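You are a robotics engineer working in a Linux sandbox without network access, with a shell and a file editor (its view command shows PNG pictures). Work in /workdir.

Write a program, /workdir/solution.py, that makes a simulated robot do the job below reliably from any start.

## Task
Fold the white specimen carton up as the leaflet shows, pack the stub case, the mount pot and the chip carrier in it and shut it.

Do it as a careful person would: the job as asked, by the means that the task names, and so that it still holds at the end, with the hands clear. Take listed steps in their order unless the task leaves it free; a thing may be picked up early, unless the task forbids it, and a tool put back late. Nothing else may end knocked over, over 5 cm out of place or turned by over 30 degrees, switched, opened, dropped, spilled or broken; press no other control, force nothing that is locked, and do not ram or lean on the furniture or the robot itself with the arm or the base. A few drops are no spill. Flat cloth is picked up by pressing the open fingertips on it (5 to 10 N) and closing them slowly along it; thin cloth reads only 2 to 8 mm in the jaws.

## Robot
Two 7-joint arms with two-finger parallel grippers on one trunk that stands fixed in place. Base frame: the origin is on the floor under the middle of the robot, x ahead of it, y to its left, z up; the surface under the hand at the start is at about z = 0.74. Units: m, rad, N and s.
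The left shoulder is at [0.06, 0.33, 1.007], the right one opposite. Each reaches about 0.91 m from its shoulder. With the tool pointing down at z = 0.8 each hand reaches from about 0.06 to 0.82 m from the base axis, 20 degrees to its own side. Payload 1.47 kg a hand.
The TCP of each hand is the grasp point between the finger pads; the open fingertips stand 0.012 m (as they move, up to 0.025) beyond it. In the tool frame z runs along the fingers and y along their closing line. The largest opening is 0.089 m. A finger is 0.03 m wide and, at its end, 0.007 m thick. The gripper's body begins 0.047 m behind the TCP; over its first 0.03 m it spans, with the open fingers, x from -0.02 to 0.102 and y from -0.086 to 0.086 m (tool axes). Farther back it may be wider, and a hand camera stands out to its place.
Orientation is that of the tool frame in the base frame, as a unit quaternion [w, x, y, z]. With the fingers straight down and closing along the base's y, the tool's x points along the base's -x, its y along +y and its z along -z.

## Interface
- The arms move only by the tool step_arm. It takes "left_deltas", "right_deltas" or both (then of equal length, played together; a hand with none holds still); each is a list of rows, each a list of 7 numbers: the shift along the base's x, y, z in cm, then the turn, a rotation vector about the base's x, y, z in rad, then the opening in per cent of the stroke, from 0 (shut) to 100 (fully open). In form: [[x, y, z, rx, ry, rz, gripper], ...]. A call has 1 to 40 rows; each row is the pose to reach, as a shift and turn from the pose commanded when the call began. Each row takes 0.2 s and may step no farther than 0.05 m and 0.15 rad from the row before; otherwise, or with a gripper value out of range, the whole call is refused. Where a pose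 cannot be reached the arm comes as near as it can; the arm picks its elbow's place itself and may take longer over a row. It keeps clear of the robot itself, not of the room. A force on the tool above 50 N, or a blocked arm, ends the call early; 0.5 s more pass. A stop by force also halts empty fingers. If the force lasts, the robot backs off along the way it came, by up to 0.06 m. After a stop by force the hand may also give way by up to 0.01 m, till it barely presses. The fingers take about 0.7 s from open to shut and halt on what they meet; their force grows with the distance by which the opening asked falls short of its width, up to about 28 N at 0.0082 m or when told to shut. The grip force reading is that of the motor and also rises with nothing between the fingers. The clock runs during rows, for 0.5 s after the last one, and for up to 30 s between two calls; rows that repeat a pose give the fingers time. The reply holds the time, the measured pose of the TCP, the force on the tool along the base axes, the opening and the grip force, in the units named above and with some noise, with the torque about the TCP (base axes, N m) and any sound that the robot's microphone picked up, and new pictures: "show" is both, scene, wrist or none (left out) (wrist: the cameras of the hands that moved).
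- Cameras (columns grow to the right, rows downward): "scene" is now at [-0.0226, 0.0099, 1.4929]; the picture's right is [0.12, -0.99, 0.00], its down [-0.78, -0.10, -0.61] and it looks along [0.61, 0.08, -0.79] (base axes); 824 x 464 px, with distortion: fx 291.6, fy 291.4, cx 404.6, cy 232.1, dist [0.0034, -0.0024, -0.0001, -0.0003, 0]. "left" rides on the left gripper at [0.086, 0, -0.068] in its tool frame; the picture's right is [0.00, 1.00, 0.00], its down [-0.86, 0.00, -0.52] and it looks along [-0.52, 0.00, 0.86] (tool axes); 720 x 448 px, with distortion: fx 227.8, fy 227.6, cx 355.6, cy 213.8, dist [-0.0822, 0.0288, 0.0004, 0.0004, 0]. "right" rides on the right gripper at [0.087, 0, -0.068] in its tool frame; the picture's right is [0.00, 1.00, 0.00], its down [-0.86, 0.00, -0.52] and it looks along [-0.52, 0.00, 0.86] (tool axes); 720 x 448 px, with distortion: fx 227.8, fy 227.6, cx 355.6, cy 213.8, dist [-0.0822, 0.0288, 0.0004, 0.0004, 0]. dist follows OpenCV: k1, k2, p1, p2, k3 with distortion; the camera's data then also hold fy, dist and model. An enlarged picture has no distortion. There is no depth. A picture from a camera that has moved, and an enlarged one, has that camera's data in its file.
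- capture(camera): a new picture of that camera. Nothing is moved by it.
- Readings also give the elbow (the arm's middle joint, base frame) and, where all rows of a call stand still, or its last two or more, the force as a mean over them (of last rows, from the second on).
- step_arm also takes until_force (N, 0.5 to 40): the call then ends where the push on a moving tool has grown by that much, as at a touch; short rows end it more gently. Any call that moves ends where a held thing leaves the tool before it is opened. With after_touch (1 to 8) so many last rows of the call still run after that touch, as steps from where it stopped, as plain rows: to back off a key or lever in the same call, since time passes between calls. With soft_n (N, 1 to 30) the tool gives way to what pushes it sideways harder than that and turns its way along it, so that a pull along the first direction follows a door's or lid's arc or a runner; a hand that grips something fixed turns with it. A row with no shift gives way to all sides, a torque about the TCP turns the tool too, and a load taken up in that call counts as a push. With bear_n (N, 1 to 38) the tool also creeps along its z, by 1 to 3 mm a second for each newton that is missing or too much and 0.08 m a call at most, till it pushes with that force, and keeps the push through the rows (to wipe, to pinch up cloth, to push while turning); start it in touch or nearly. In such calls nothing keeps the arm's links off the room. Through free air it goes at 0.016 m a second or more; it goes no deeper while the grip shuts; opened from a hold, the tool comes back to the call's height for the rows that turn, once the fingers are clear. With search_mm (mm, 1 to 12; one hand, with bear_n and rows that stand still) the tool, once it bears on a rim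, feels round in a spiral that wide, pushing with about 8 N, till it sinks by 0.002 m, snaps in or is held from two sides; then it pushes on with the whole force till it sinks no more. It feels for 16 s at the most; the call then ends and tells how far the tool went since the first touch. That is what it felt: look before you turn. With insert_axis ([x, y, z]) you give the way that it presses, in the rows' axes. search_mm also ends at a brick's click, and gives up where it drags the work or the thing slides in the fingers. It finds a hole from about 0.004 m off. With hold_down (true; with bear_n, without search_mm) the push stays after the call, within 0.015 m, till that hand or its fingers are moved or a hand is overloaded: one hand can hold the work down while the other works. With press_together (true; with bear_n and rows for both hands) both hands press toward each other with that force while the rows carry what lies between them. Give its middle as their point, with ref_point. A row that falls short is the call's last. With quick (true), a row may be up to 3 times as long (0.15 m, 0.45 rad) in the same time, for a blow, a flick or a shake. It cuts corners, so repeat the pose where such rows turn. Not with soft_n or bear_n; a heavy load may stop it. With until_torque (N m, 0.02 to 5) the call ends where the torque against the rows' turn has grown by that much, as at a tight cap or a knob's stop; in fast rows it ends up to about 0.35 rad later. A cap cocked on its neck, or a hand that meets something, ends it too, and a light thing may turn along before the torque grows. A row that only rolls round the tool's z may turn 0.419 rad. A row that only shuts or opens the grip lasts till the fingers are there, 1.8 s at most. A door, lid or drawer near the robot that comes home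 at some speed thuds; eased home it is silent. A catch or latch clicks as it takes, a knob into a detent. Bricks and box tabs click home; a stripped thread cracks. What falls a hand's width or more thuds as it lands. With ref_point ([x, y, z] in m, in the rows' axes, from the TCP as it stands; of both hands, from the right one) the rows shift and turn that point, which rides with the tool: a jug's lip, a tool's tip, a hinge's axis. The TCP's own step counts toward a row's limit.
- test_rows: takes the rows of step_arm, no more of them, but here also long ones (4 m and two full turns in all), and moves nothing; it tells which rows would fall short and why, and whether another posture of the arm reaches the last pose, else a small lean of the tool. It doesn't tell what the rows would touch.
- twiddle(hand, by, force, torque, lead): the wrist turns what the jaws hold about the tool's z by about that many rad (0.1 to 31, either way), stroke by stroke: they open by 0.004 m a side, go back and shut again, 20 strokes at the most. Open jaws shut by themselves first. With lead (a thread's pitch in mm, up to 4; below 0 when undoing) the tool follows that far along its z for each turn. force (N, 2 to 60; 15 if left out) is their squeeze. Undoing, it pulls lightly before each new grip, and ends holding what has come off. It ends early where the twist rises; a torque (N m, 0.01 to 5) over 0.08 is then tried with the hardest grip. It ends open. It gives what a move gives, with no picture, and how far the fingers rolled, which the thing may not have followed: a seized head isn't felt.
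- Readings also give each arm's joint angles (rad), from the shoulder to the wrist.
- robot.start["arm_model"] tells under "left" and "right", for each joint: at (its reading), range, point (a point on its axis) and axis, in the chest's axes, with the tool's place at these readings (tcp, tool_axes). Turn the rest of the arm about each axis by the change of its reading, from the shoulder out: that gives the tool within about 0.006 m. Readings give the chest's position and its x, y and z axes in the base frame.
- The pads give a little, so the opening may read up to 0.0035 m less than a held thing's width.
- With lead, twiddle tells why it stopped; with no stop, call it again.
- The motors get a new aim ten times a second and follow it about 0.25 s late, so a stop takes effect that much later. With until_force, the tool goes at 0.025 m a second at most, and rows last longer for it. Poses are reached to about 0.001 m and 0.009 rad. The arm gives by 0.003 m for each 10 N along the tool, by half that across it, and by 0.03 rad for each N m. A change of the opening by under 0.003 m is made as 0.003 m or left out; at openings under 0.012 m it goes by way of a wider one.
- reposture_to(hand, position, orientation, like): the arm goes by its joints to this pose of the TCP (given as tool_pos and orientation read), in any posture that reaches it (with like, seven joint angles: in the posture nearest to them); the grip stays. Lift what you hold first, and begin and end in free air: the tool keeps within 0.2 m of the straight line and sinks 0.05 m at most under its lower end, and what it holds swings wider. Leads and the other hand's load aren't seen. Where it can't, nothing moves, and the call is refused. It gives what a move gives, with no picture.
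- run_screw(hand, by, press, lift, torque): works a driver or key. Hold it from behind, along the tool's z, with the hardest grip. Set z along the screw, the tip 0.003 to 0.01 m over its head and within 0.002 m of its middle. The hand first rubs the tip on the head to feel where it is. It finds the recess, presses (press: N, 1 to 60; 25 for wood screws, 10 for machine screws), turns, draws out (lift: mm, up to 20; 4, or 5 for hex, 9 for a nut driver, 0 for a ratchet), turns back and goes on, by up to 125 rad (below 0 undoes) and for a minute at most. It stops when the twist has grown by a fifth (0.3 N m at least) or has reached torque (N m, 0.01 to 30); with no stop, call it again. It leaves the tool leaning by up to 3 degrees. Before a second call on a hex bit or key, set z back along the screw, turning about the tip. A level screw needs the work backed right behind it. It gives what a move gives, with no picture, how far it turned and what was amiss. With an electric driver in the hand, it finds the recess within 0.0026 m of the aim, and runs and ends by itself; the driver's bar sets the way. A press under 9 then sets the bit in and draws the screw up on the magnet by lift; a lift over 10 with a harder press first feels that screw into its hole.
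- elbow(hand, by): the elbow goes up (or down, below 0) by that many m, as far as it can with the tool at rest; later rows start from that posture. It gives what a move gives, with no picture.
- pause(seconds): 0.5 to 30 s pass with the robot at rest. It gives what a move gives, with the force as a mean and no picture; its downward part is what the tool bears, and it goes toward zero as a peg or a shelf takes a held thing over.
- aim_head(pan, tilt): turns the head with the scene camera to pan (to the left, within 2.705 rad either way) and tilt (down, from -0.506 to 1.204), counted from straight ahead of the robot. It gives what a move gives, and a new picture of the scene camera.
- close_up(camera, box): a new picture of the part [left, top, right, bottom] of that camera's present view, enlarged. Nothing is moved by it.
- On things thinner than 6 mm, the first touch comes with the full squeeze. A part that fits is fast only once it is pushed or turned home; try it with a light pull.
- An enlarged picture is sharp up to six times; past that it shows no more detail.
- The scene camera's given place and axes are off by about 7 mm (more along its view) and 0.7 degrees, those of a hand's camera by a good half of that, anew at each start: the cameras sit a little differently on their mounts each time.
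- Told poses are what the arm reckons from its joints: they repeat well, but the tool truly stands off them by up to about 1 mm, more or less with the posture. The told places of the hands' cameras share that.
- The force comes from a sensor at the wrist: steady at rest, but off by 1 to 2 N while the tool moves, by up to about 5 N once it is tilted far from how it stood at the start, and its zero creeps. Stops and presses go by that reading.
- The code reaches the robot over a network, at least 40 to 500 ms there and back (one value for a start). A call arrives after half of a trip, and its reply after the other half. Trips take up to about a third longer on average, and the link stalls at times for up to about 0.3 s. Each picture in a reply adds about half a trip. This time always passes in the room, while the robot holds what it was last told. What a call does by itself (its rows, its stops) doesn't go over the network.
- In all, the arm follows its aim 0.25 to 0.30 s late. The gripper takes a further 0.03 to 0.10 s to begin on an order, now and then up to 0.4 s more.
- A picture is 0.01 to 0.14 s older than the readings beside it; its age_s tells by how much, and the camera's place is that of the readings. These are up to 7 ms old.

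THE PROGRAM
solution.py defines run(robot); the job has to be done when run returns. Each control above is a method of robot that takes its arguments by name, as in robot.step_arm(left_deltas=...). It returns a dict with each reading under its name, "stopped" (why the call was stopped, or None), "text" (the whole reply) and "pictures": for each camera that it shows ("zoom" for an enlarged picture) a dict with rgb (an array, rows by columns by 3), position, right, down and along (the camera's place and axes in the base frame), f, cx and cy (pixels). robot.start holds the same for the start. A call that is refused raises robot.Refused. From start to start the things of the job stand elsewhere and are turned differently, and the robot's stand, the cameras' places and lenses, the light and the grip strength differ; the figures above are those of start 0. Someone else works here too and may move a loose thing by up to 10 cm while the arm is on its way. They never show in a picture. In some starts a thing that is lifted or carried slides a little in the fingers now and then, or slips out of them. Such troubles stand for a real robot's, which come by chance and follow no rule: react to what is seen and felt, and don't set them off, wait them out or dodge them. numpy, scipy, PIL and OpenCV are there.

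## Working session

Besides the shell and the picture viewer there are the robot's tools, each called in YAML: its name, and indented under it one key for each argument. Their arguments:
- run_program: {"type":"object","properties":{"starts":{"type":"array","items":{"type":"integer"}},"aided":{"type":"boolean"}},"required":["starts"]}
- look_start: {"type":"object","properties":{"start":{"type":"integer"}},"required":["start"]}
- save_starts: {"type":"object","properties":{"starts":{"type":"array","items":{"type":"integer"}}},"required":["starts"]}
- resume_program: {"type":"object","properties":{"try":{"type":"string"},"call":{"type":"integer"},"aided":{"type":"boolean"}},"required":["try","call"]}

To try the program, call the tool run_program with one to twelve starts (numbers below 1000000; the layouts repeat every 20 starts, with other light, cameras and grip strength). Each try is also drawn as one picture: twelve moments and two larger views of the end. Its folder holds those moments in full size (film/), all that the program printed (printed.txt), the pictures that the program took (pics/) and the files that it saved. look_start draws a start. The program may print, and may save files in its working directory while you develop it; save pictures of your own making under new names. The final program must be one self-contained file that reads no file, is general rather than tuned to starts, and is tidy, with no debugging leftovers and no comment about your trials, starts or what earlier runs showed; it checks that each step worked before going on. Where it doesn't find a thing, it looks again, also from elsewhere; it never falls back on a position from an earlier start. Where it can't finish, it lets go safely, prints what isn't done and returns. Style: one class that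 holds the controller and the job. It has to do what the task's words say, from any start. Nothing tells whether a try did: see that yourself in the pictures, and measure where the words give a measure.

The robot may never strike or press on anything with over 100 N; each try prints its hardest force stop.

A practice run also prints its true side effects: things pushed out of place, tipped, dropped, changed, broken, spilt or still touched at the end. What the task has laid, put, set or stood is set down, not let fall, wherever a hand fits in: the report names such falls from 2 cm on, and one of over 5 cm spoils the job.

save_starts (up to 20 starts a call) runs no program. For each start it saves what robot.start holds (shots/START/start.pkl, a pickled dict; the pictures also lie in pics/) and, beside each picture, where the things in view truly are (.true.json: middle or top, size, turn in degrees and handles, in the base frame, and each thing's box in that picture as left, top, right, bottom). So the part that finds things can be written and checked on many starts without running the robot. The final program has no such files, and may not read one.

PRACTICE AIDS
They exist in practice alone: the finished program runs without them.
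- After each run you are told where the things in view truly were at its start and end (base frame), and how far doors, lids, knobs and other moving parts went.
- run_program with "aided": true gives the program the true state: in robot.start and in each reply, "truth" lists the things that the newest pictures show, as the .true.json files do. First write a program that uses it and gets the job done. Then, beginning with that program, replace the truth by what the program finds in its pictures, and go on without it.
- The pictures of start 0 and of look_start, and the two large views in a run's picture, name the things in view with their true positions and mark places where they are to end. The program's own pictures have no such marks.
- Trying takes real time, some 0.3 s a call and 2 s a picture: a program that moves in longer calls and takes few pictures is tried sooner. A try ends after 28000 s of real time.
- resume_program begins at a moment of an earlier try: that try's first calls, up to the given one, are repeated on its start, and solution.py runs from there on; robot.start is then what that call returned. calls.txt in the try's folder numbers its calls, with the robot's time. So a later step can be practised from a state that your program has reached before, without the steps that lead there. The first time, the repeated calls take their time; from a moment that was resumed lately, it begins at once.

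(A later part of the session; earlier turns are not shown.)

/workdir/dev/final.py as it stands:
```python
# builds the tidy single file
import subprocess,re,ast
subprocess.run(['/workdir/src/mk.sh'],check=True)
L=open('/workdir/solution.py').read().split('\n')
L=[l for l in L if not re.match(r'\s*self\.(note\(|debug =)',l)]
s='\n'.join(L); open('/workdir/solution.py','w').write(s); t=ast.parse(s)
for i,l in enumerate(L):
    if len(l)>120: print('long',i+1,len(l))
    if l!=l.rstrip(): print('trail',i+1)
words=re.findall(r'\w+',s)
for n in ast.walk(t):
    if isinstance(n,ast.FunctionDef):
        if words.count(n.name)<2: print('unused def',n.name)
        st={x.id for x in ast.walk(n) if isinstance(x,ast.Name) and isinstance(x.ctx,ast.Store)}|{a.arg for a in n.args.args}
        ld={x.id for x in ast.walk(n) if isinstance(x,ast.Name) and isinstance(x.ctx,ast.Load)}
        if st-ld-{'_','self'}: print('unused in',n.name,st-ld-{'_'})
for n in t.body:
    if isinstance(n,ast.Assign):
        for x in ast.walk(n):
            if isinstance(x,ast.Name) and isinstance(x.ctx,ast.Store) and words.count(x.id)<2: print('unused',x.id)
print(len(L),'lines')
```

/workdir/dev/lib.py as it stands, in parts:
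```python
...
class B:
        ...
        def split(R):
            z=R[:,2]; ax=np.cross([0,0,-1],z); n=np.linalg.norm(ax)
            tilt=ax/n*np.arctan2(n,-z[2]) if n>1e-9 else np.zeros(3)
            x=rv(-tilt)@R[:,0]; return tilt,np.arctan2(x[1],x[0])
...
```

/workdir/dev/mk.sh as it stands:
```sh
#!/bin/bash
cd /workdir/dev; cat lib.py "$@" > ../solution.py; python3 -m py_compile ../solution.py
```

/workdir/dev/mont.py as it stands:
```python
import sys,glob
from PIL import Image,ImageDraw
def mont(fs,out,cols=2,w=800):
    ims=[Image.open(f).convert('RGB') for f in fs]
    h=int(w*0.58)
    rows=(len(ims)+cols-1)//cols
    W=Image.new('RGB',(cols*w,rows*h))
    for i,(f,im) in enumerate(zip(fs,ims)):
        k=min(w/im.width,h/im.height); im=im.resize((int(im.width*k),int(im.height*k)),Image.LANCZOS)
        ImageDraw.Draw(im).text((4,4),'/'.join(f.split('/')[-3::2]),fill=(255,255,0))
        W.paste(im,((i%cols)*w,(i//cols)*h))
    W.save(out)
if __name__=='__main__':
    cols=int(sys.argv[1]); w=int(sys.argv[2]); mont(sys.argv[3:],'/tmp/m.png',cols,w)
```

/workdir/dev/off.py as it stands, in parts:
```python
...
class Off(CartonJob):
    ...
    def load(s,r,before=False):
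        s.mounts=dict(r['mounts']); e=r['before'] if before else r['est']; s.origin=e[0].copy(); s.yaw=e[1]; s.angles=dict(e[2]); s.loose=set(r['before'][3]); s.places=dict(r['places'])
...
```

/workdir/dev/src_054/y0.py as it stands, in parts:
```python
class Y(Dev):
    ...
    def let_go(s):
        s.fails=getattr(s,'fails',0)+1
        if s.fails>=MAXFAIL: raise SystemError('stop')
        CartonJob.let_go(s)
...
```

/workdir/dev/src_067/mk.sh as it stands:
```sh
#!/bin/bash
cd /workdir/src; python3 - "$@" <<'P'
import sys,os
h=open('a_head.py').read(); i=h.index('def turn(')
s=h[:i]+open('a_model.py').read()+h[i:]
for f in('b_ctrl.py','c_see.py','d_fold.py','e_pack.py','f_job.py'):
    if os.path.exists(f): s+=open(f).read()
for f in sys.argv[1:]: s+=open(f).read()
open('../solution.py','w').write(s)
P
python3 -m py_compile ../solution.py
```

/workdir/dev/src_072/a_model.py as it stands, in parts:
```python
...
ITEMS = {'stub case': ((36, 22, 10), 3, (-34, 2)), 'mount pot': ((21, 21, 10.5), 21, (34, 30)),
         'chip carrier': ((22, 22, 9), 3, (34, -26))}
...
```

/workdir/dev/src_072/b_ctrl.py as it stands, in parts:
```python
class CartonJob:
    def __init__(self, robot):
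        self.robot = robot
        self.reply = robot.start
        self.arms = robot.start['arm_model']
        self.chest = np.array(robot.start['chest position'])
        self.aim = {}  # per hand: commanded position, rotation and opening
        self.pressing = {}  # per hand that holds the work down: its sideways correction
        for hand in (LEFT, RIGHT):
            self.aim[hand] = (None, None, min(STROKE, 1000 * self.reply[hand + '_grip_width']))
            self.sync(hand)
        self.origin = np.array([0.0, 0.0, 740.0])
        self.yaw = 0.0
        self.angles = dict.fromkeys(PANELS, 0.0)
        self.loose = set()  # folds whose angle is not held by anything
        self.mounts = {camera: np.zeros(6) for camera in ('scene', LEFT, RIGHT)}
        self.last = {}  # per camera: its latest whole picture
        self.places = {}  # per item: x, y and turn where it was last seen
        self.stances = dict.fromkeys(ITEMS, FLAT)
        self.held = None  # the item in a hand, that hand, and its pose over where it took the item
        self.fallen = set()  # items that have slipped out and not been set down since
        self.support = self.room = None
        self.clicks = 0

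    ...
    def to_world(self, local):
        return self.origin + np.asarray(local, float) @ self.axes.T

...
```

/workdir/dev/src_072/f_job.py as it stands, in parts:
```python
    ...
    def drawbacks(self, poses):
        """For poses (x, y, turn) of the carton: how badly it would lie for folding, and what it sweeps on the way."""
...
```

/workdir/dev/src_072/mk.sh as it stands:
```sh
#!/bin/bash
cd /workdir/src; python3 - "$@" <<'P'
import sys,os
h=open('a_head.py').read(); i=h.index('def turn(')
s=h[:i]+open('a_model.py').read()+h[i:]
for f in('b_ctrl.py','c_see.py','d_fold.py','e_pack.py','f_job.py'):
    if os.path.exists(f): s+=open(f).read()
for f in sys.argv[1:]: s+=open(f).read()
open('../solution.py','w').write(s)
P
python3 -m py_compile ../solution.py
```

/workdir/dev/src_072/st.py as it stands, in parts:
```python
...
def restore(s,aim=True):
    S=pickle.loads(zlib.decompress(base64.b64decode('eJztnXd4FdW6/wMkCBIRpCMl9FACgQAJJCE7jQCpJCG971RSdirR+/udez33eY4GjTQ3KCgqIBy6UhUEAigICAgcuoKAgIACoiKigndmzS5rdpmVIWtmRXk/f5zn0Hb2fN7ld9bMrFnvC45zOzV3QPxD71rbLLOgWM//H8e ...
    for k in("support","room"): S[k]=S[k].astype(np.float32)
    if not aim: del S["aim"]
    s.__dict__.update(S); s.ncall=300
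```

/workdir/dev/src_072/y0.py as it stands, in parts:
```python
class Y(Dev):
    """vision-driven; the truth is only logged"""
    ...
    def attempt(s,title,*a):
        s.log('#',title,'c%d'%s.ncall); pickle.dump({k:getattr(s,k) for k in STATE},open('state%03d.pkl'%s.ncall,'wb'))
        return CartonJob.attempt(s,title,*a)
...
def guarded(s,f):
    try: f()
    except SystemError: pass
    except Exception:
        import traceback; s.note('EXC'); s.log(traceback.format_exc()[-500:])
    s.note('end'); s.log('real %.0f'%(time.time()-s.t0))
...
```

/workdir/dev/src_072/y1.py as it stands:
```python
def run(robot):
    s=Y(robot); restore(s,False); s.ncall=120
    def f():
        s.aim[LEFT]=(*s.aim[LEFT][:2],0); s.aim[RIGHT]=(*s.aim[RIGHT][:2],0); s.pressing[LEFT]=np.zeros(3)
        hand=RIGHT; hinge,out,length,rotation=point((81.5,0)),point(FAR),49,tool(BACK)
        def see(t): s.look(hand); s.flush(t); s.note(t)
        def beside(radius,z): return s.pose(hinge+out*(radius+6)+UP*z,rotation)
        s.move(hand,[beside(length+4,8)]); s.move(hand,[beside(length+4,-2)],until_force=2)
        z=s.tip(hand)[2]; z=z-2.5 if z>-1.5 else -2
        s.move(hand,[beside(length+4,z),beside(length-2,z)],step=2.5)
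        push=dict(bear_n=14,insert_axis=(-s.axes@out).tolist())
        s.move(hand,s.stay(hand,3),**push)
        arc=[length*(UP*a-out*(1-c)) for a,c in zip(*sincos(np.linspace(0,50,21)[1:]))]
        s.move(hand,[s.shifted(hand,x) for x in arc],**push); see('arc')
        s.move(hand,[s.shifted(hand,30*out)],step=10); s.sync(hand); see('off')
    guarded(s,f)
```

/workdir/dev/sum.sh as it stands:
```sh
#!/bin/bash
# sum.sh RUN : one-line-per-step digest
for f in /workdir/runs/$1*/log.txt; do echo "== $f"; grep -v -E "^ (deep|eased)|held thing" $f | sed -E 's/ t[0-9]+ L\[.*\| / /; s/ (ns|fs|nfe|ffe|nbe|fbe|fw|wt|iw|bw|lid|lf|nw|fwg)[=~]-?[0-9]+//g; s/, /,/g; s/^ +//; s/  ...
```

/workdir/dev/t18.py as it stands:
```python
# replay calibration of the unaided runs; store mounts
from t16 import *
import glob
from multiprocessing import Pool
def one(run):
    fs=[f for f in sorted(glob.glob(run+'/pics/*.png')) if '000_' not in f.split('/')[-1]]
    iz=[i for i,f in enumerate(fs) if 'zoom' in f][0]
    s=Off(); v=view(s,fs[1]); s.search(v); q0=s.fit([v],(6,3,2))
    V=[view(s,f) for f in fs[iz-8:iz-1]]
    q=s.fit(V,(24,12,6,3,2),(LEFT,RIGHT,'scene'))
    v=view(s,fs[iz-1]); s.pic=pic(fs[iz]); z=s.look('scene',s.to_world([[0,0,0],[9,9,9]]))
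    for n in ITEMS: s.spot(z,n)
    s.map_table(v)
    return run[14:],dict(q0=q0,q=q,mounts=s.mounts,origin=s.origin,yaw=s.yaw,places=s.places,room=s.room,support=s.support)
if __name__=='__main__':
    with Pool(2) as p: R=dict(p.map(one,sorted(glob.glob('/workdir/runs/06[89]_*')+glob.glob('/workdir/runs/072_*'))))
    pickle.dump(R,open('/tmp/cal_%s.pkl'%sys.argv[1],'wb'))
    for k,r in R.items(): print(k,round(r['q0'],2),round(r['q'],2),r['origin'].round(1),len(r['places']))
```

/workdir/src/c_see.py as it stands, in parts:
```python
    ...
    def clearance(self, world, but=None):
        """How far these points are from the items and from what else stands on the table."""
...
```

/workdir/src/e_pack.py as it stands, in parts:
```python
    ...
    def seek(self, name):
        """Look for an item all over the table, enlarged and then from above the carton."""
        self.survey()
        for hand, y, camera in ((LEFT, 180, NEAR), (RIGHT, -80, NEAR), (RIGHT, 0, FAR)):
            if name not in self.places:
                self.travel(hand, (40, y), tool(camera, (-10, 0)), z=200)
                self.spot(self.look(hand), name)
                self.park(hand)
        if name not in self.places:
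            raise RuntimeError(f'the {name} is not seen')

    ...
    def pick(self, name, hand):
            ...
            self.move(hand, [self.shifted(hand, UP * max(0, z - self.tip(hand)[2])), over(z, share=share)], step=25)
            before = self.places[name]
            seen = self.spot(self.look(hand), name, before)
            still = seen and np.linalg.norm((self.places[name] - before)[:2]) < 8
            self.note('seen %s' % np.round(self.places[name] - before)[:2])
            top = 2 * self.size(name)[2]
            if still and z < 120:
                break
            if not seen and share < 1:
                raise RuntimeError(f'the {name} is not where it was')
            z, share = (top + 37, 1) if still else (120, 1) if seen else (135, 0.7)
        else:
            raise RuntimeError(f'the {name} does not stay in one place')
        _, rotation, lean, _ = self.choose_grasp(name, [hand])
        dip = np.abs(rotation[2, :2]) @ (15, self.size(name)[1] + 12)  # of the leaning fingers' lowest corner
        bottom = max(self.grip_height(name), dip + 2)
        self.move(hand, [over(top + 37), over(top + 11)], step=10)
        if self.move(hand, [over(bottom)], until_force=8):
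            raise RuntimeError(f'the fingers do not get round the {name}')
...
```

View /tmp/m.png

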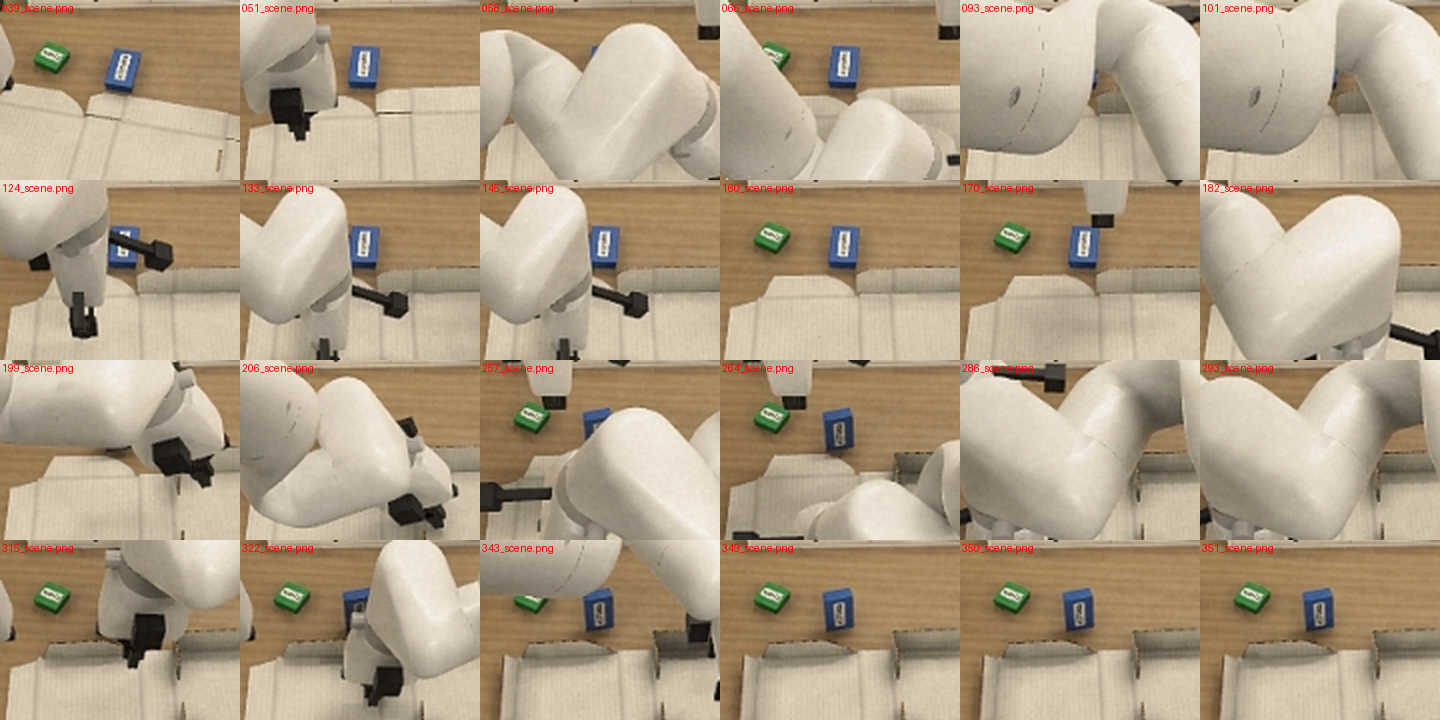

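```bash
cd /workdir; R=runs/084_start433009/pics; ls $R | grep -E "^1(6[5-9]|7[0-9]).*png" | tr '\n' ' '; python3 dev/mont.py 3 480 $R/168_left.png $R/175_left.png $R/176_right.png 2>&1 | tail -1; python3 -c "print(list(range(-139,140,20)))"; sed -n 66,80p src/a_model.py
```

```text
168_left.png 169_right.png 170_scene.png 175_left.png 176_right.png [-139, -119, -99, -79, -59, -39, -19, 1, 21, 41, 61, 81, 101, 121]
# The part of the base frame's x and y that is mapped: corner, size and cell.
MAP = np.array([-150, -750]), (1300, 1500), 4

# Points of the carton that have to lie on the table; edges that are lifted, and so have to lie well on it or well
# over its rim; and points round the carton where the fingers need room.
BEARING = np.array([(-100, -78), (-100, 78), (-90, 220), (0, 335), (0, -200)])
LIFTED = np.array([(-130, -15), (-130, 15), (-117, 205), (-117, 235)])
WORK_ROOM = np.array([(140, y) for y in range(-139, 140, 20)] + [(161, y) for y in (-15, 0, 15)]
                     + [(147, y) for y in (205, 220, 235)]
                     + [(117, 180), (117, 260), (78, 283), (60, 322), (0, 355), (0, -215), (80, -184)])

# Corners of the gripper's body, its camera and its drive, from the fingertips along the tool's axes.
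HULL = np.array([(x, sign * y, -height) for sign in (1, -1)
                 for x, y, height in ((-20, 86, 67), (25, 86, 67), (108, 25, 83), (-65, 35, 107))])
```

View /tmp/m.png

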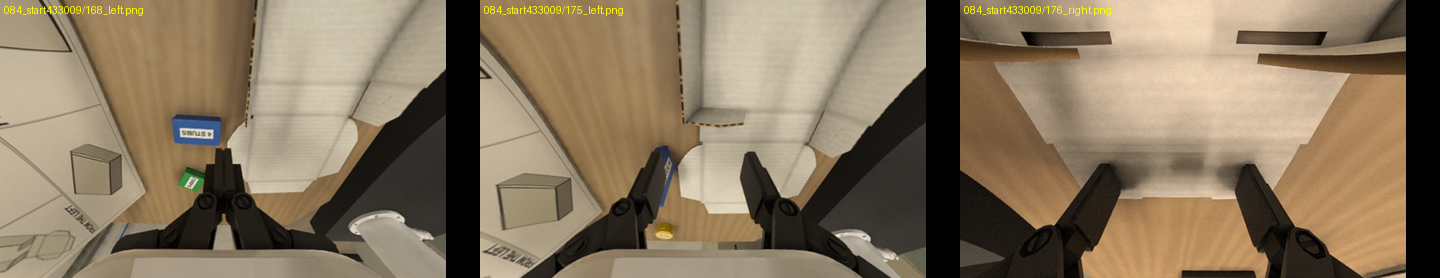

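```bash
cd /workdir/dev; cat off.py | head -20; cat > t25.py <<'E'
from off import *
import off,sys
R=pickle.load(open('/workdir/dev/cal_all.pkl','rb'))
G=Off.drawbacks.__globals__
tail=[(117, 180), (117, 260), (78, 283), (60, 322), (0, 355), (0, -215), (80, -184)]
V={'old':G['WORK_ROOM'],
 'fix':np.array([(140, y) for y in range(-140, 141, 20)] + [(161, y) for y in (-15, 0, 15)]+ [(147, y) for y in (205, 220, 235)]+tail),
 'drift':np.array([(144, y) for y in range(-140, 141, 20)] + [(161, y) for y in (-15, 0, 15)]+ [(156, y) for y in (205, 220, 235)]+tail)}
real={'ear':[(144,y) for y in(-139,-124,-109,109,124,139)],'side':[(161,y) for y in(-15,0,15)],'wing':[(155,y) for y in (205,220,235)]}
poses = np.mgrid[330:561:5, -170:-15:8, -9:10:3].reshape(3, -1).T.astype(float)
done={}
for k,r in sorted(R.items(),key=lambda kr:int(kr[0].split('start')[1])%20):
    L=int(k.split('start')[1])%20; done[L]=done.get(L,0)+1
    if done[L]>(3 if L in(9,) else 1): continue
    o='%2d'%L
    for n,W in V.items():
        G['WORK_ROOM']=W
        s=Off(); s.__dict__.update({a:r[a] for a in('mounts','origin','yaw','places','room','support')})
        c=s.drawbacks(poses); g=poses[c.argmin()]; s.origin=np.r_[g[:2],740]; s.yaw=g[2]
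        cl=[min(99,s.clearance(s.to_world(np.c_[p,np.zeros(len(p))])).min()) for p in real.values()]
        o+=' | %4d %4d %2d c%.1f '%(*g,c.min())+' '.join('%3.0f'%x for x in cl)
    print(o)
E
python3 t25.py
```

```text
import sys,subprocess,pickle,numpy as np,cv2,time
from rec import *
src=''
h=open('/workdir/src/a_head.py').read(); i=h.index('def turn(')
src=h[:i]+open('/workdir/src/a_model.py').read()+h[i:]
import os
for f in('b_ctrl.py','c_see.py','d_fold.py','e_pack.py','f_job.py'):
    if os.path.exists('/workdir/src/'+f): src+=open('/workdir/src/'+f).read()
exec(compile(src,'sol','exec'))
class Rb: start=pickle.load(open('/workdir/shots/0/start.pkl','rb'))
class Off(CartonJob):
    def __init__(s): CartonJob.__init__(s,Rb)
    def call(s,c,camera,box=None): return {'pictures':{camera:s.pic,'zoom':s.pic}}
    def note(s,*a): pass
    def views(s,r,cams=None):
        V=[]
        for c,s.pic in r['pics'].items():
            c=c.strip("'")
            if not cams or c in cams: V.append(s.look('scene',s.to_world([[0,0,0],[9,9,9]])) if c=='zoom' else s.look(c))
        return V
 0 |  495  -98  3 c1.1  70  62  99 |  495  -98  3 c1.1  70  62  99 |  495  -98  3 c1.1  70  62  99
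 1 |  440  -98  0 c0.0  48  27  42 |  440  -98  0 c0.0  48  27  42 |  440  -98  0 c0.0  48  27  42
 2 |  440  -82  0 c0.0  48  16  49 |  440  -82  0 c0.0  48  16  49 |  440  -82  0 c0.0  48  16  49
 3 |  450  -66  3 c0.6  11  73  13 |  450  -66  3 c0.6  11  73  13 |  450  -66  3 c1.1  11  73  13
 4 |  400 -114  0 c0.1  53  14  64 |  400 -114  0 c0.1  53  14  64 |  400 -114  0 c0.1  53  14  64
 5 |  430  -98  0 c0.0  64  99  13 |  430  -98  0 c0.0  64  99  13 |  425  -98  0 c0.0  69  99  15
 6 |  485  -98  0 c0.1  58  41  15 |  485  -98  0 c0.1  58  41  15 |  485  -90  0 c0.1  63  36  16
 7 |  395  -74  3 c0.3  37  15  25 |  395  -74  3 c0.3  37  15  25 |  390  -74  3 c0.3  39  15  29
 8 |  360  -98  3 c0.9  20  34  10 |  360  -98  3 c0.9  20  34  10 |  355  -90  3 c1.1  17  42  19
 9 |  345  -98  3 c1.8  19  81  49 |  345  -98  3 c1.8  19  81  49 |  345  -98  3 c1.8  19  81  49
 9 |  385 -138  3 c1.5  -3  99  25 |  345  -98  3 c1.8  20  81  50 |  345  -98  3 c1.8  20  81  50
 9 |  385 -138  3 c1.5  -3  99  25 |  345  -98  3 c1.8  20  82  50 |  345  -98  3 c1.8  20  82  50
10 |  445  -98  3 c0.5  87  29  99 |  445  -98  3 c0.5  87  29  99 |  445  -98  3 c0.5  87  29  99
11 |  360  -74  0 c0.9  41  16  32 |  360  -74  0 c0.9  41  16  32 |  355  -74  0 c1.1  44  17  37
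12 |  495  -98  3 c0.7  92  56  83 |  495  -98  3 c0.7  92  56  83 |  495  -98  3 c0.7  92  56  83
13 |  485 -114  3 c0.2  45  94  14 |  485 -114  3 c0.2  45  94  14 |  485 -114  3 c0.3  45  94  14
14 |  495  -98  3 c0.7  15  64  74 |  495  -98  3 c0.7  15  64  74 |  495  -98  3 c0.7  15  64  74
15 |  405 -106  0 c0.1  53  14  22 |  405 -106  0 c0.1  53  14  22 |  405 -106  0 c0.1  53  14  22
16 |  370  -74  0 c0.6  20  13  52 |  370  -74  0 c0.6  20  13  52 |  365  -74  0 c0.7  25  14  55
17 |  495  -98  3 c0.7  81  76  57 |  495  -98  3 c0.7  81  76  57 |  495  -98  3 c0.7  81  76  57
18 |  395  -66  3 c0.3  24  69  42 |  395  -66  3 c0.3  24  69  42 |  395  -66  3 c0.3  24  69  42
19 |  395  -98  3 c0.2  30  86   7 |  395  -98  3 c0.2  30  86   7 |  385  -98  3 c0.3  38  96  15
```

```bash
cd /workdir; python3 - <<'E'
p='src/a_model.py'; s=open(p).read()
s=s.replace("[(140, y) for y in range(-139, 140, 20)]","[(144, y) for y in range(-140, 141, 20)]").replace("[(147, y) for y in (205, 220, 235)]","[(156, y) for y in (205, 220, 235)]")
open(p,'w').write(s)
p='src/e_pack.py'; s=open(p).read()
s=s.replace('''        if name not in self.places:
            raise RuntimeError(f'the {name} is not seen')''','''        if name not in self.places:
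            self.fallen.add(name)
            raise RuntimeError(f'the {name} is not seen')''')
s=s.replace('''            if not seen and share < 1:
                raise''','''            if not seen and share < 1:
                self.fallen.add(name)
                raise''')
open(p,'w').write(s)
p='src/b_ctrl.py'; s=open(p).read()
s=s.replace("# items that have slipped out and not been set down since","# items that have slipped out or gone missing, and so may lie any way up")
open(p,'w').write(s)
E
sed -n 294,309p runs/084_start433009/calls.txt | paste - - - -; grep "^#" runs/065_start9/log.txt | tr '\n' ' '; ls src; tail -12 src/y1.py
```

```text
294 528.1 s step_arm	295 534.0 s step_arm	296 535.7 s step_arm	297 535.9 s capture
298 538.7 s step_arm	299 538.8 s capture	300 539.1 s capture	301 540.5 s step_arm
302 544.0 s reposture_to	303 544.9 s step_arm	304 547.7 s reposture_to	305 549.4 s step_arm
306 549.5 s capture	307 549.8 s capture	308 553.0 s step_arm	309 553.2 s capture
# find the blank and lay it out c0 # fold the far side c42 # fold the near side c68 # fold the front ears c96 # fold the back ears c130 # roll the front wall over and lock its tabs c163 # fold the lid's far wing c218 # fold the lid's near wing c244 # fold the lid's flap c272 # pack the stub case c300 # pack the mount pot c325 # pack the chip carrier c345 # shut the lid c366 a_head.py
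a_model.py
b_ctrl.py
c_see.py
d_fold.py
dev0.py
e_pack.py
f_job.py
mk.sh
st.py
x0.py
x1.py
x2.py
x3.py
y0.py
y1.py
y2.py
y3.py
y4.py
y5.py
y6.py
        hand=RIGHT; hinge,out,length,rotation=point((81.5,0)),point(FAR),49,tool(BACK)
        def see(t): s.look(hand); s.flush(t); s.note(t)
        def beside(radius,z): return s.pose(hinge+out*(radius+6)+UP*z,rotation)
        s.move(hand,[beside(length+4,8)]); s.move(hand,[beside(length+4,-2)],until_force=2)
        z=s.tip(hand)[2]; z=z-2.5 if z>-1.5 else -2
        s.move(hand,[beside(length+4,z),beside(length-2,z)],step=2.5)
        push=dict(bear_n=14,insert_axis=(-s.axes@out).tolist())
        s.move(hand,s.stay(hand,3),**push)
        arc=[length*(UP*a-out*(1-c)) for a,c in zip(*sincos(np.linspace(0,50,21)[1:]))]
        s.move(hand,[s.shifted(hand,x) for x in arc],**push); see('arc')
        s.move(hand,[s.shifted(hand,30*out)],step=10); s.sync(hand); see('off')
    guarded(s,f)
```

```bash
cd /workdir/dev; python3 - <<'E'
from t18 import *
k,r=one('/workdir/runs/084_start433009')
S=pickle.load(open('/workdir/runs/065_start9/state300.pkl','rb'))
for a in('mounts','places','room','support'): S[a]=r[a]
S['origin']=np.array([395.,-135,740]); S['yaw']=3.0
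pickle.dump(S,open('/workdir/runs/084_start433009/state300.pkl','wb'))
E
python3 embed.py 084_start433009 300; cd ..; cat > src/y7.py <<'E'
def run(robot):
    s=Y(robot); restore(s,aim=False)
    def f():
        for n in ITEMS:
            if not s.attempt('pack the '+n,s.pack,n): return
        s.attempt('shut',s.shut_lid); s.let_go()
    guarded(s,f)
E
src/mk.sh dev0.py y0.py st.py y7.py
```

```text
(no output)
```

resume_program:
  try: "084_start433009"
  call: 300
  aided: true

```text
start 433009: the program ran to its end; ended at 765 s after 134 calls; force stops 0; side effects: none; picture: runs/085_start433009/film.png
truly, at the start (base frame, m): white specimen carton middle [0.355, -0.035, 0.741], turned -12.0 degrees; stub case middle [0.541, 0.024, 0.75], turned -11.0 degrees; white specimen carton inside top [0.355, -0.033, 0.743], turned -12.0 degrees; mount pot middle [0.546, 0.26, 0.75], turned -21.0 degrees; chip carrier middle [0.566, 0.138, 0.749], turned 62.0 degrees; white specimen carton right front ear middle [0.437, -0.161, 0.741], turned to -0.0 degrees (shut 90.0, open 0.0); white specimen carton right side middle [0.458, -0.056, 0.741], turned to -0.0 degrees (shut 90.0, open 0.0); white specimen carton front wall middle [0.334, -0.138, 0.741], turned to -0.0 degrees (shut 90.0, open 0.0); white specimen carton wall top middle [0.328, -0.165, 0.741], turned to 0.0 degrees (shut 90.0, open 0.0); white specimen carton inner wall middle [0.323, -0.191, 0.741], turned to 0.0 degrees (shut 90.0, open 0.0); white specimen carton right back ear middle [0.479, 0.047, 0.741], turned to 0.0 degrees (shut 90.0, open 0.0); white specimen carton back wall middle [0.376, 0.069, 0.741], turned to 0.0 degrees (shut 90.0, open 0.0); white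 specimen carton left front ear middle [0.23, -0.119, 0.741], turned to -0.0 degrees (shut 90.0, open 0.0); white specimen carton left side middle [0.251, -0.013, 0.741], turned to -0.0 degrees (shut 90.0, open 0.0); white specimen carton lid flap middle [0.416, 0.261, 0.741], turned to -0.0 degrees (shut 90.0, open 0.0); white specimen carton left lid wing middle [0.304, 0.19, 0.741], turned to 0.0 degrees (shut 90.0, open 0.0)
truly, at the end (base frame, m): white specimen carton middle [0.394, -0.135, 0.741], turned 3.0 degrees; stub case middle [0.361, -0.133, 0.753], turned 93.0 degrees; white specimen carton inside top [0.394, -0.133, 0.743], turned 3.0 degrees; mount pot middle [0.427, -0.104, 0.753], turned -28.0 degrees; chip carrier middle [0.43, -0.16, 0.752], turned 93.0 degrees; white specimen carton wall top middle [0.398, -0.213, 0.789], turned to 92.6 degrees (shut 90.0, open 0.0); white specimen carton front wall middle [0.399, -0.216, 0.766], turned to 89.4 degrees (shut 90.0, open 0.0); white specimen carton lid flap middle [0.398, -0.205, 0.771], turned to 87.4 degrees (shut 90.0, open 0.0); white specimen carton inner wall middle [0.398, -0.209, 0.766], turned to 86.6 degrees (shut 90.0, open 0.0); white specimen carton right front ear middle [0.451, -0.21, 0.766], turned to 89.6 degrees (shut 90.0, open 0.0); new target middle [0.54, -0.42, 0.759], turned -90.0 degrees; white specimen carton left lid wing middle [0.317, -0.135, 0.772], turned to 89.8 degrees (shut 90.0, open 0.0); white specimen carton left side middle [0.313, -0.139, 0.766], turned to 89.6 degrees (shut 90.0, open 0.0); white specimen carton lid middle [0.394, -0.127, 0.79], turned to 92.2 degrees (shut 90.0, open 0.0); white specimen carton right lid wing middle [0.471, -0.127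, 0.772], turned to 90.8 degrees (shut 90.0, open 0.0); white specimen carton right side middle [0.476, -0.13, 0.766], turned to 89.6 degrees (shut 90.0, open 0.0)
truly, parts that move: white specimen carton right front ear turns from 90 (shut) to 0 (open) degrees: -0 at the start, -4.4 to 157.9 on the way, 89.6 at the end; white specimen carton right side turns from 90 (shut) to 0 (open) degrees: -0 at the start, -0 to 136.9 on the way, 89.6 at the end; white specimen carton front wall turns from 90 (shut) to 0 (open) degrees: -0 at the start, -1.3 to 92.4 on the way, 89.4 at the end; white specimen carton wall top turns from 90 (shut) to 0 (open) degrees: 0 at the start, -0.2 to 98 on the way, 92.6 at the end; white specimen carton inner wall turns from 90 (shut) to 0 (open) degrees: 0 at the start, 0 to 109.5 on the way, 86.6 at the end; white specimen carton right back ear turns from 90 (shut) to 0 (open) degrees: 0 at the start, -4.3 to 172 on the way, 89.4 at the end; white specimen carton back wall turns from 90 (shut) to 0 (open) degrees: 0 at the start, -1.2 to 90.8 on the way, 87.3 at the end; white specimen carton left front ear turns from 90 (shut) to 0 (open) degrees: -0 at the start, -1.6 to 158.2 on the way, 89.6 at the end
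pack the stub case: the stub case is not where it was
```

```bash
cd /workdir; dev/sum.sh 085 | cut -c1-1700; cp dev/final_084.py solution.py
```

```text
== /workdir/runs/085_start433009/log.txt
# pack the stub case c300|fit r1 q0.99 [0.1,1.0,-0.1]|spot r2 stub False [4.3,4.3]|seen [0. 0.] c309 0,1,0.1|spot r3 stub False [4.6,4.6]|seen [0. 0.] c311 0,1,-0.1|FAILED the stub case is not where it was c311 0,1,-0.1|fit r4 q0.99 [0.5,-0.5,0.2]|spot r5 stub [-2.4,-0.8,-0.4] tilt 85 0 0.9|spot r5 moun [-0.5,-0.9,0.0] tilt 0 2 0.6|spot r5 chip [0.3,-0.9,-0.0] tilt 0 2 0.7|fit r6 q0.99 [0.0,0.9,-0.1]|spot r7 stub [-0.6,0.4,-0.4] tilt 85 0 1.3|seen [2. 1.] c321 0,1,0.1|spot r8 stub [-0.8,0.3,-0.7] tilt 85 0 1.2|seen [-0. -0.] c323 0,1,0.1|gripped c326 0,1,0.1|plain 0 c327 0,1,0.1|down c329 0,1,0.1|spot r9 stub [-0.1,-1.4,-0.7] tilt 0 2 0.8|spot r9 moun [-0.5,-1.1,0.0] tilt 0 2 0.6|spot r9 chip [0.4,-1.0,0.2] tilt 0 2 0.7|fit r10 q0.97 [0.6,1.0,0.1]|spot r11 stub [-0.7,-1.8,-0.2] tilt 0 2 0.8|seen [-1. -0.] c341 1,1,0.3|spot r12 stub [-0.5,-1.6,0.0] tilt 0 2 0.6|seen [0. 0.] c343 1,1,0.3|gripped c346 1,1,0.3|beside c348 1,1,0.1|fit r13 q0.98 [0.7,-0.3,0.1]|down c352 1,-0,0.1|spot r14 stub [-0.8,-3.3,0.2] tilt 0 2 0.9|packed c355 1,-0,0.1
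# pack the mount pot c355|fit r15 q0.99 [-0.1,0.5,-0.1]|spot r16 moun [-0.8,0.6,0.0] tilt 0 2 0.9|seen [-0. 2.] c362 -0,0,0.0|spot r17 moun [-0.4,0.4,0.0] tilt 0 2 0.8|seen [ 0. -0.] c364 -0,0,0.0|gripped c367 -0,0,0.0|beside c369 -0,0,-0.1|fit r18 q1.00 [0.1,-0.1,-0.1]|down c373 0,-0,-0.1|spot r19 moun [-0.2,3.4,0.0] tilt 0 2 0.8|packed c376 0,-0,-0.1
# pack the chip carrier c376|fit r20 q0.99 [0.1,0.9,-0.0]|spot r21 chip [0.3,1.0,0.2] tilt 0 2 0.8|seen [-0. 2.] c383 0,1,0.2|spot r22 chip [0.6,0.4,0.3] tilt 0 2 0.6|seen [ 0. -1.] c385 0,1,0.2|gripped c388 0,1,0.2|beside c390 0,1,-0.0|fit r23 q0.84 [0.3,0.7,0.1]|down c394 0,1,0.1|spot r24 chip [0.5,2.3,-0.5] tilt 0 2 0.9|packed c397 0,1,0.1
# shut c397|fit r25 q0.85 [0.4,1.4,0.0]|fit r26 q0.91 [0.4,0.1,0.0]|fit r27 q0.97 [0.3,-0.4,0.1]|lid raised c419 0,1,-0.1|back up c422 0,0,0.1|lid 70 c423 0,0,0.1|rolled c424 0,0,0.1|lid 84 c425 0,0,0.1|lid 90 c427 0,0,0.1|coloured 0.026 c434 0,0,0.2|angle r28 lid 92 true 92.2|shut c434 0,0,0.2|end c434 0,0,0.2|real 245|
```

```bash
cd /workdir; python3 dev/final.py; cp solution.py dev/final_086.py; diff dev/final_084.py solution.py
```

```text
unused def __init__
1294 lines
100,101c100,101
< WORK_ROOM = np.array([(140, y) for y in range(-139, 140, 20)] + [(161, y) for y in (-15, 0, 15)]
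<                      + [(147, y) for y in (205, 220, 235)]
---
> WORK_ROOM = np.array([(144, y) for y in range(-140, 141, 20)] + [(161, y) for y in (-15, 0, 15)]
>                      + [(156, y) for y in (205, 220, 235)]
147c147
<         self.fallen = set()  # items that have slipped out and not been set down since
---
>         self.fallen = set()  # items that have slipped out or gone missing, and so may lie any way up
979a980
>             self.fallen.add(name)
1042a1044
>                 self.fallen.add(name)
```

run_program:
  starts: [603009,614029,625005,636006,647007,658008,669011,680013,691015,702016,713018,724019]

```text
start 603009: the program ran to its end; ended at 731 s after 430 calls; force stops 0; side effects: none; picture: runs/086_start603009/film.png
truly, at the start (base frame, m): white specimen carton middle [0.355, -0.035, 0.741], turned -12.0 degrees; stub case middle [0.541, 0.024, 0.75], turned -11.0 degrees; white specimen carton inside top [0.355, -0.033, 0.743], turned -12.0 degrees; mount pot middle [0.546, 0.26, 0.75], turned -21.0 degrees; chip carrier middle [0.566, 0.138, 0.749], turned 62.0 degrees; white specimen carton right side middle [0.458, -0.056, 0.741], turned to -0.0 degrees (shut 90.0, open 0.0); white specimen carton right front ear middle [0.437, -0.161, 0.741], turned to -0.0 degrees (shut 90.0, open 0.0); white specimen carton front wall middle [0.334, -0.138, 0.741], turned to -0.0 degrees (shut 90.0, open 0.0); white specimen carton wall top middle [0.328, -0.165, 0.741], turned to 0.0 degrees (shut 90.0, open 0.0); white specimen carton inner wall middle [0.323, -0.191, 0.741], turned to 0.0 degrees (shut 90.0, open 0.0); white specimen carton right back ear middle [0.479, 0.047, 0.741], turned to 0.0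 degrees (shut 90.0, open 0.0); white specimen carton lid flap middle [0.416, 0.261, 0.741], turned to -0.0 degrees (shut 90.0, open 0.0); white specimen carton lid middle [0.397, 0.167, 0.741], turned to 0.0 degrees (shut 90.0, open 0.0); white specimen carton back wall middle [0.376, 0.069, 0.741], turned to 0.0 degrees (shut 90.0, open 0.0); white specimen carton left lid wing middle [0.304, 0.19, 0.741], turned to 0.0 degrees (shut 90.0, open 0.0); white specimen carton right lid wing middle [0.491, 0.151, 0.741], turned to 0.0 degrees (shut 90.0, open 0.0)
truly, at the end (base frame, m): white specimen carton middle [0.348, -0.097, 0.741], turned 3.0 degrees; stub case middle [0.313, -0.101, 0.753], turned -87.0 degrees; white specimen carton inside top [0.348, -0.095, 0.743], turned 3.0 degrees; mount pot middle [0.38, -0.068, 0.753], turned -23.0 degrees; chip carrier middle [0.384, -0.122, 0.752], turned 93.0 degrees; white specimen carton wall top middle [0.352, -0.176, 0.789], turned to 93.2 degrees (shut 90.0, open 0.0); white specimen carton front wall middle [0.353, -0.179, 0.766], turned to 89.4 degrees (shut 90.0, open 0.0); white specimen carton inner wall middle [0.352, -0.172, 0.765], turned to 86.0 degrees (shut 90.0, open 0.0); white specimen carton lid flap middle [0.352, -0.167, 0.77], turned to 87.0 degrees (shut 90.0, open 0.0); white specimen carton right front ear middle [0.405, -0.173, 0.766], turned to 89.6 degrees (shut 90.0, open 0.0); new target middle [0.54, -0.42, 0.759], turned -90.0 degrees; white specimen carton lid middle [0.348, -0.09, 0.789], turned to 92.6 degrees (shut 90.0, open 0.0); white specimen carton left lid wing middle [0.271, -0.097, 0.771], turned to 89.2 degrees (shut 90.0, open 0.0); white specimen carton left side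 middle [0.267, -0.102, 0.766], turned to 89.6 degrees (shut 90.0, open 0.0); white specimen carton right lid wing middle [0.425, -0.089, 0.771], turned to 90.7 degrees (shut 90.0, open 0.0); white specimen carton right side middle [0.43, -0.093, 0.766], turned to 89.6 degrees (shut 90.0, open 0.0)
truly, parts that move: white specimen carton right side turns from 90 (shut) to 0 (open) degrees: -0 at the start, -0 to 136.4 on the way, 89.6 at the end; white specimen carton right front ear turns from 90 (shut) to 0 (open) degrees: -0 at the start, -3.4 to 157.8 on the way, 89.6 at the end; white specimen carton front wall turns from 90 (shut) to 0 (open) degrees: -0 at the start, -1.7 to 92.1 on the way, 89.4 at the end; white specimen carton wall top turns from 90 (shut) to 0 (open) degrees: 0 at the start, -0.1 to 98 on the way, 93.2 at the end; white specimen carton inner wall turns from 90 (shut) to 0 (open) degrees: 0 at the start, 0 to 109.3 on the way, 86 at the end; white specimen carton right back ear turns from 90 (shut) to 0 (open) degrees: 0 at the start, -3.4 to 172 on the way, 89.4 at the end; white specimen carton lid flap turns from 90 (shut) to 0 (open) degrees: -0 at the start, -0 to 135.4 on the way, 87 at the end; white specimen carton lid turns from 90 (shut) to 0 (open) degrees: 0 at the start, -0.2 to 92.6 on the way, 92.6 at the end
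The carton is packed and shut.

start 614029: the program ran to its end; ended at 741 s after 415 calls; force stops 0; side effects: none; picture: runs/086_start614029/film.png
truly, at the start (base frame, m): white specimen carton middle [0.355, -0.035, 0.741], turned -12.0 degrees; stub case middle [0.541, 0.024, 0.75], turned -11.0 degrees; white specimen carton inside top [0.355, -0.033, 0.743], turned -12.0 degrees; mount pot middle [0.546, 0.259, 0.75], turned -21.0 degrees; chip carrier middle [0.567, 0.138, 0.749], turned 62.0 degrees; white specimen carton right front ear middle [0.437, -0.161, 0.741], turned to -0.0 degrees (shut 90.0, open 0.0); white specimen carton right side middle [0.458, -0.056, 0.741], turned to -0.0 degrees (shut 90.0, open 0.0); white specimen carton front wall middle [0.334, -0.138, 0.741], turned to -0.0 degrees (shut 90.0, open 0.0); white specimen carton wall top middle [0.328, -0.165, 0.741], turned to 0.0 degrees (shut 90.0, open 0.0); white specimen carton inner wall middle [0.323, -0.192, 0.741], turned to 0.0 degrees (shut 90.0, open 0.0); white specimen carton lid flap middle [0.416, 0.261, 0.741], turned to -0.0 degrees (shut 90.0, open 0.0); white specimen carton left lid wing middle [0.304, 0.19, 0.741], turned to 0.0 degrees (shut 90.0, open 0.0); white specimen carton lid middle [0.397, 0.167, 0.741], turned to 0.0 degrees (shut 90.0, open 0.0); white specimen carton right back ear middle [0.479, 0.047, 0.741], turned to 0.0 degrees (shut 90.0, open 0.0); white specimen carton left front ear middle [0.23, -0.119, 0.741], turned to -0.0 degrees (shut 90.0, open 0.0); white specimen carton back wall middle [0.376, 0.069, 0.741], turned to 0.0 degrees (shut 90.0, open 0.0)
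truly, at the end (base frame, m): white specimen carton middle [0.355, -0.088, 0.741], turned 3.0 degrees; stub case middle [0.323, -0.088, 0.753], turned -87.0 degrees; white specimen carton inside top [0.355, -0.087, 0.743], turned 3.0 degrees; mount pot middle [0.388, -0.058, 0.753], turned -17.0 degrees; chip carrier middle [0.391, -0.113, 0.752], turned 93.0 degrees; white specimen carton wall top middle [0.36, -0.167, 0.789], turned to 94.5 degrees (shut 90.0, open 0.0); white specimen carton front wall middle [0.36, -0.17, 0.766], turned to 89.4 degrees (shut 90.0, open 0.0); white specimen carton inner wall middle [0.36, -0.163, 0.765], turned to 84.6 degrees (shut 90.0, open 0.0); white specimen carton lid flap middle [0.359, -0.159, 0.769], turned to 86.6 degrees (shut 90.0, open 0.0); new target middle [0.54, -0.42, 0.759], turned -90.0 degrees; white specimen carton right front ear middle [0.412, -0.164, 0.766], turned to 89.6 degrees (shut 90.0, open 0.0); white specimen carton lid middle [0.355, -0.081, 0.789], turned to 93.0 degrees (shut 90.0, open 0.0); white specimen carton left side middle [0.274, -0.093, 0.766], turned to 89.7 degrees (shut 90.0, open 0.0); white specimen carton left lid wing middle [0.278, -0.089, 0.77], turned to 90.8 degrees (shut 90.0, open 0.0); white specimen carton right lid wing middle [0.431, -0.08, 0.77], turned to 91.2 degrees (shut 90.0, open 0.0); white specimen carton right side middle [0.437, -0.084, 0.766], turned to 89.7 degrees (shut 90.0, open 0.0)
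truly, parts that move: white specimen carton right front ear turns from 90 (shut) to 0 (open) degrees: -0 at the start, -4.6 to 157.9 on the way, 89.6 at the end; white specimen carton right side turns from 90 (shut) to 0 (open) degrees: -0 at the start, -0 to 137 on the way, 89.7 at the end; white specimen carton front wall turns from 90 (shut) to 0 (open) degrees: -0 at the start, -1.1 to 93.3 on the way, 89.4 at the end; white specimen carton wall top turns from 90 (shut) to 0 (open) degrees: 0 at the start, -0.2 to 98.2 on the way, 94.5 at the end; white specimen carton inner wall turns from 90 (shut) to 0 (open) degrees: 0 at the start, 0 to 106.8 on the way, 84.6 at the end; white specimen carton lid flap turns from 90 (shut) to 0 (open) degrees: -0 at the start, -0 to 136.7 on the way, 86.6 at the end; white specimen carton left lid wing turns from 90 (shut) to 0 (open) degrees: 0 at the start, -0.1 to 171.3 on the way, 90.8 at the end; white specimen carton lid turns from 90 (shut) to 0 (open) degrees: 0 at the start, -0.3 to 93 on the way, 93 at the end
The carton is packed and shut.

start 625005: the program ran to its end; ended at 747 s after 417 calls; force stops 0; side effects: none; picture: runs/086_start625005/film.png
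truly, at the start (base frame, m): white specimen carton middle [0.477, 0.003, 0.741], turned 23.0 degrees; stub case middle [0.622, 0.169, 0.75], turned -2.0 degrees; white specimen carton inside top [0.476, 0.005, 0.743], turned 23.0 degrees; mount pot middle [0.627, 0.277, 0.75], turned -160.0 degrees; chip carrier middle [0.654, 0.079, 0.749], turned -142.0 degrees; white specimen carton left front ear middle [0.421, -0.137, 0.741], turned to -0.0 degrees (shut 90.0, open 0.0); white specimen carton front wall middle [0.518, -0.094, 0.741], turned to -0.0 degrees (shut 90.0, open 0.0); white specimen carton wall top middle [0.528, -0.12, 0.741], turned to 0.0 degrees (shut 90.0, open 0.0); white specimen carton left side middle [0.379, -0.038, 0.741], turned to -0.0 degrees (shut 90.0, open 0.0); white specimen carton inner wall middle [0.539, -0.144, 0.741], turned to 0.0 degrees (shut 90.0, open 0.0); white specimen carton right front ear middle [0.615, -0.055, 0.741], turned to -0.0 degrees (shut 90.0, open 0.0); white specimen carton right side middle [0.574, 0.044, 0.741], turned to -0.0 degrees (shut 90.0, open 0.0); white specimen carton lid flap middle [0.359, 0.282, 0.741], turned to -0.0 degrees (shut 90.0, open 0.0); white specimen carton lid middle [0.396, 0.193, 0.741], turned to 0.0 degrees (shut 90.0, open 0.0); white specimen carton left back ear middle [0.338, 0.059, 0.741], turned to 0.0 degrees (shut 90.0, open 0.0); white specimen carton back wall middle [0.435, 0.101, 0.741], turned to 0.0 degrees (shut 90.0, open 0.0)
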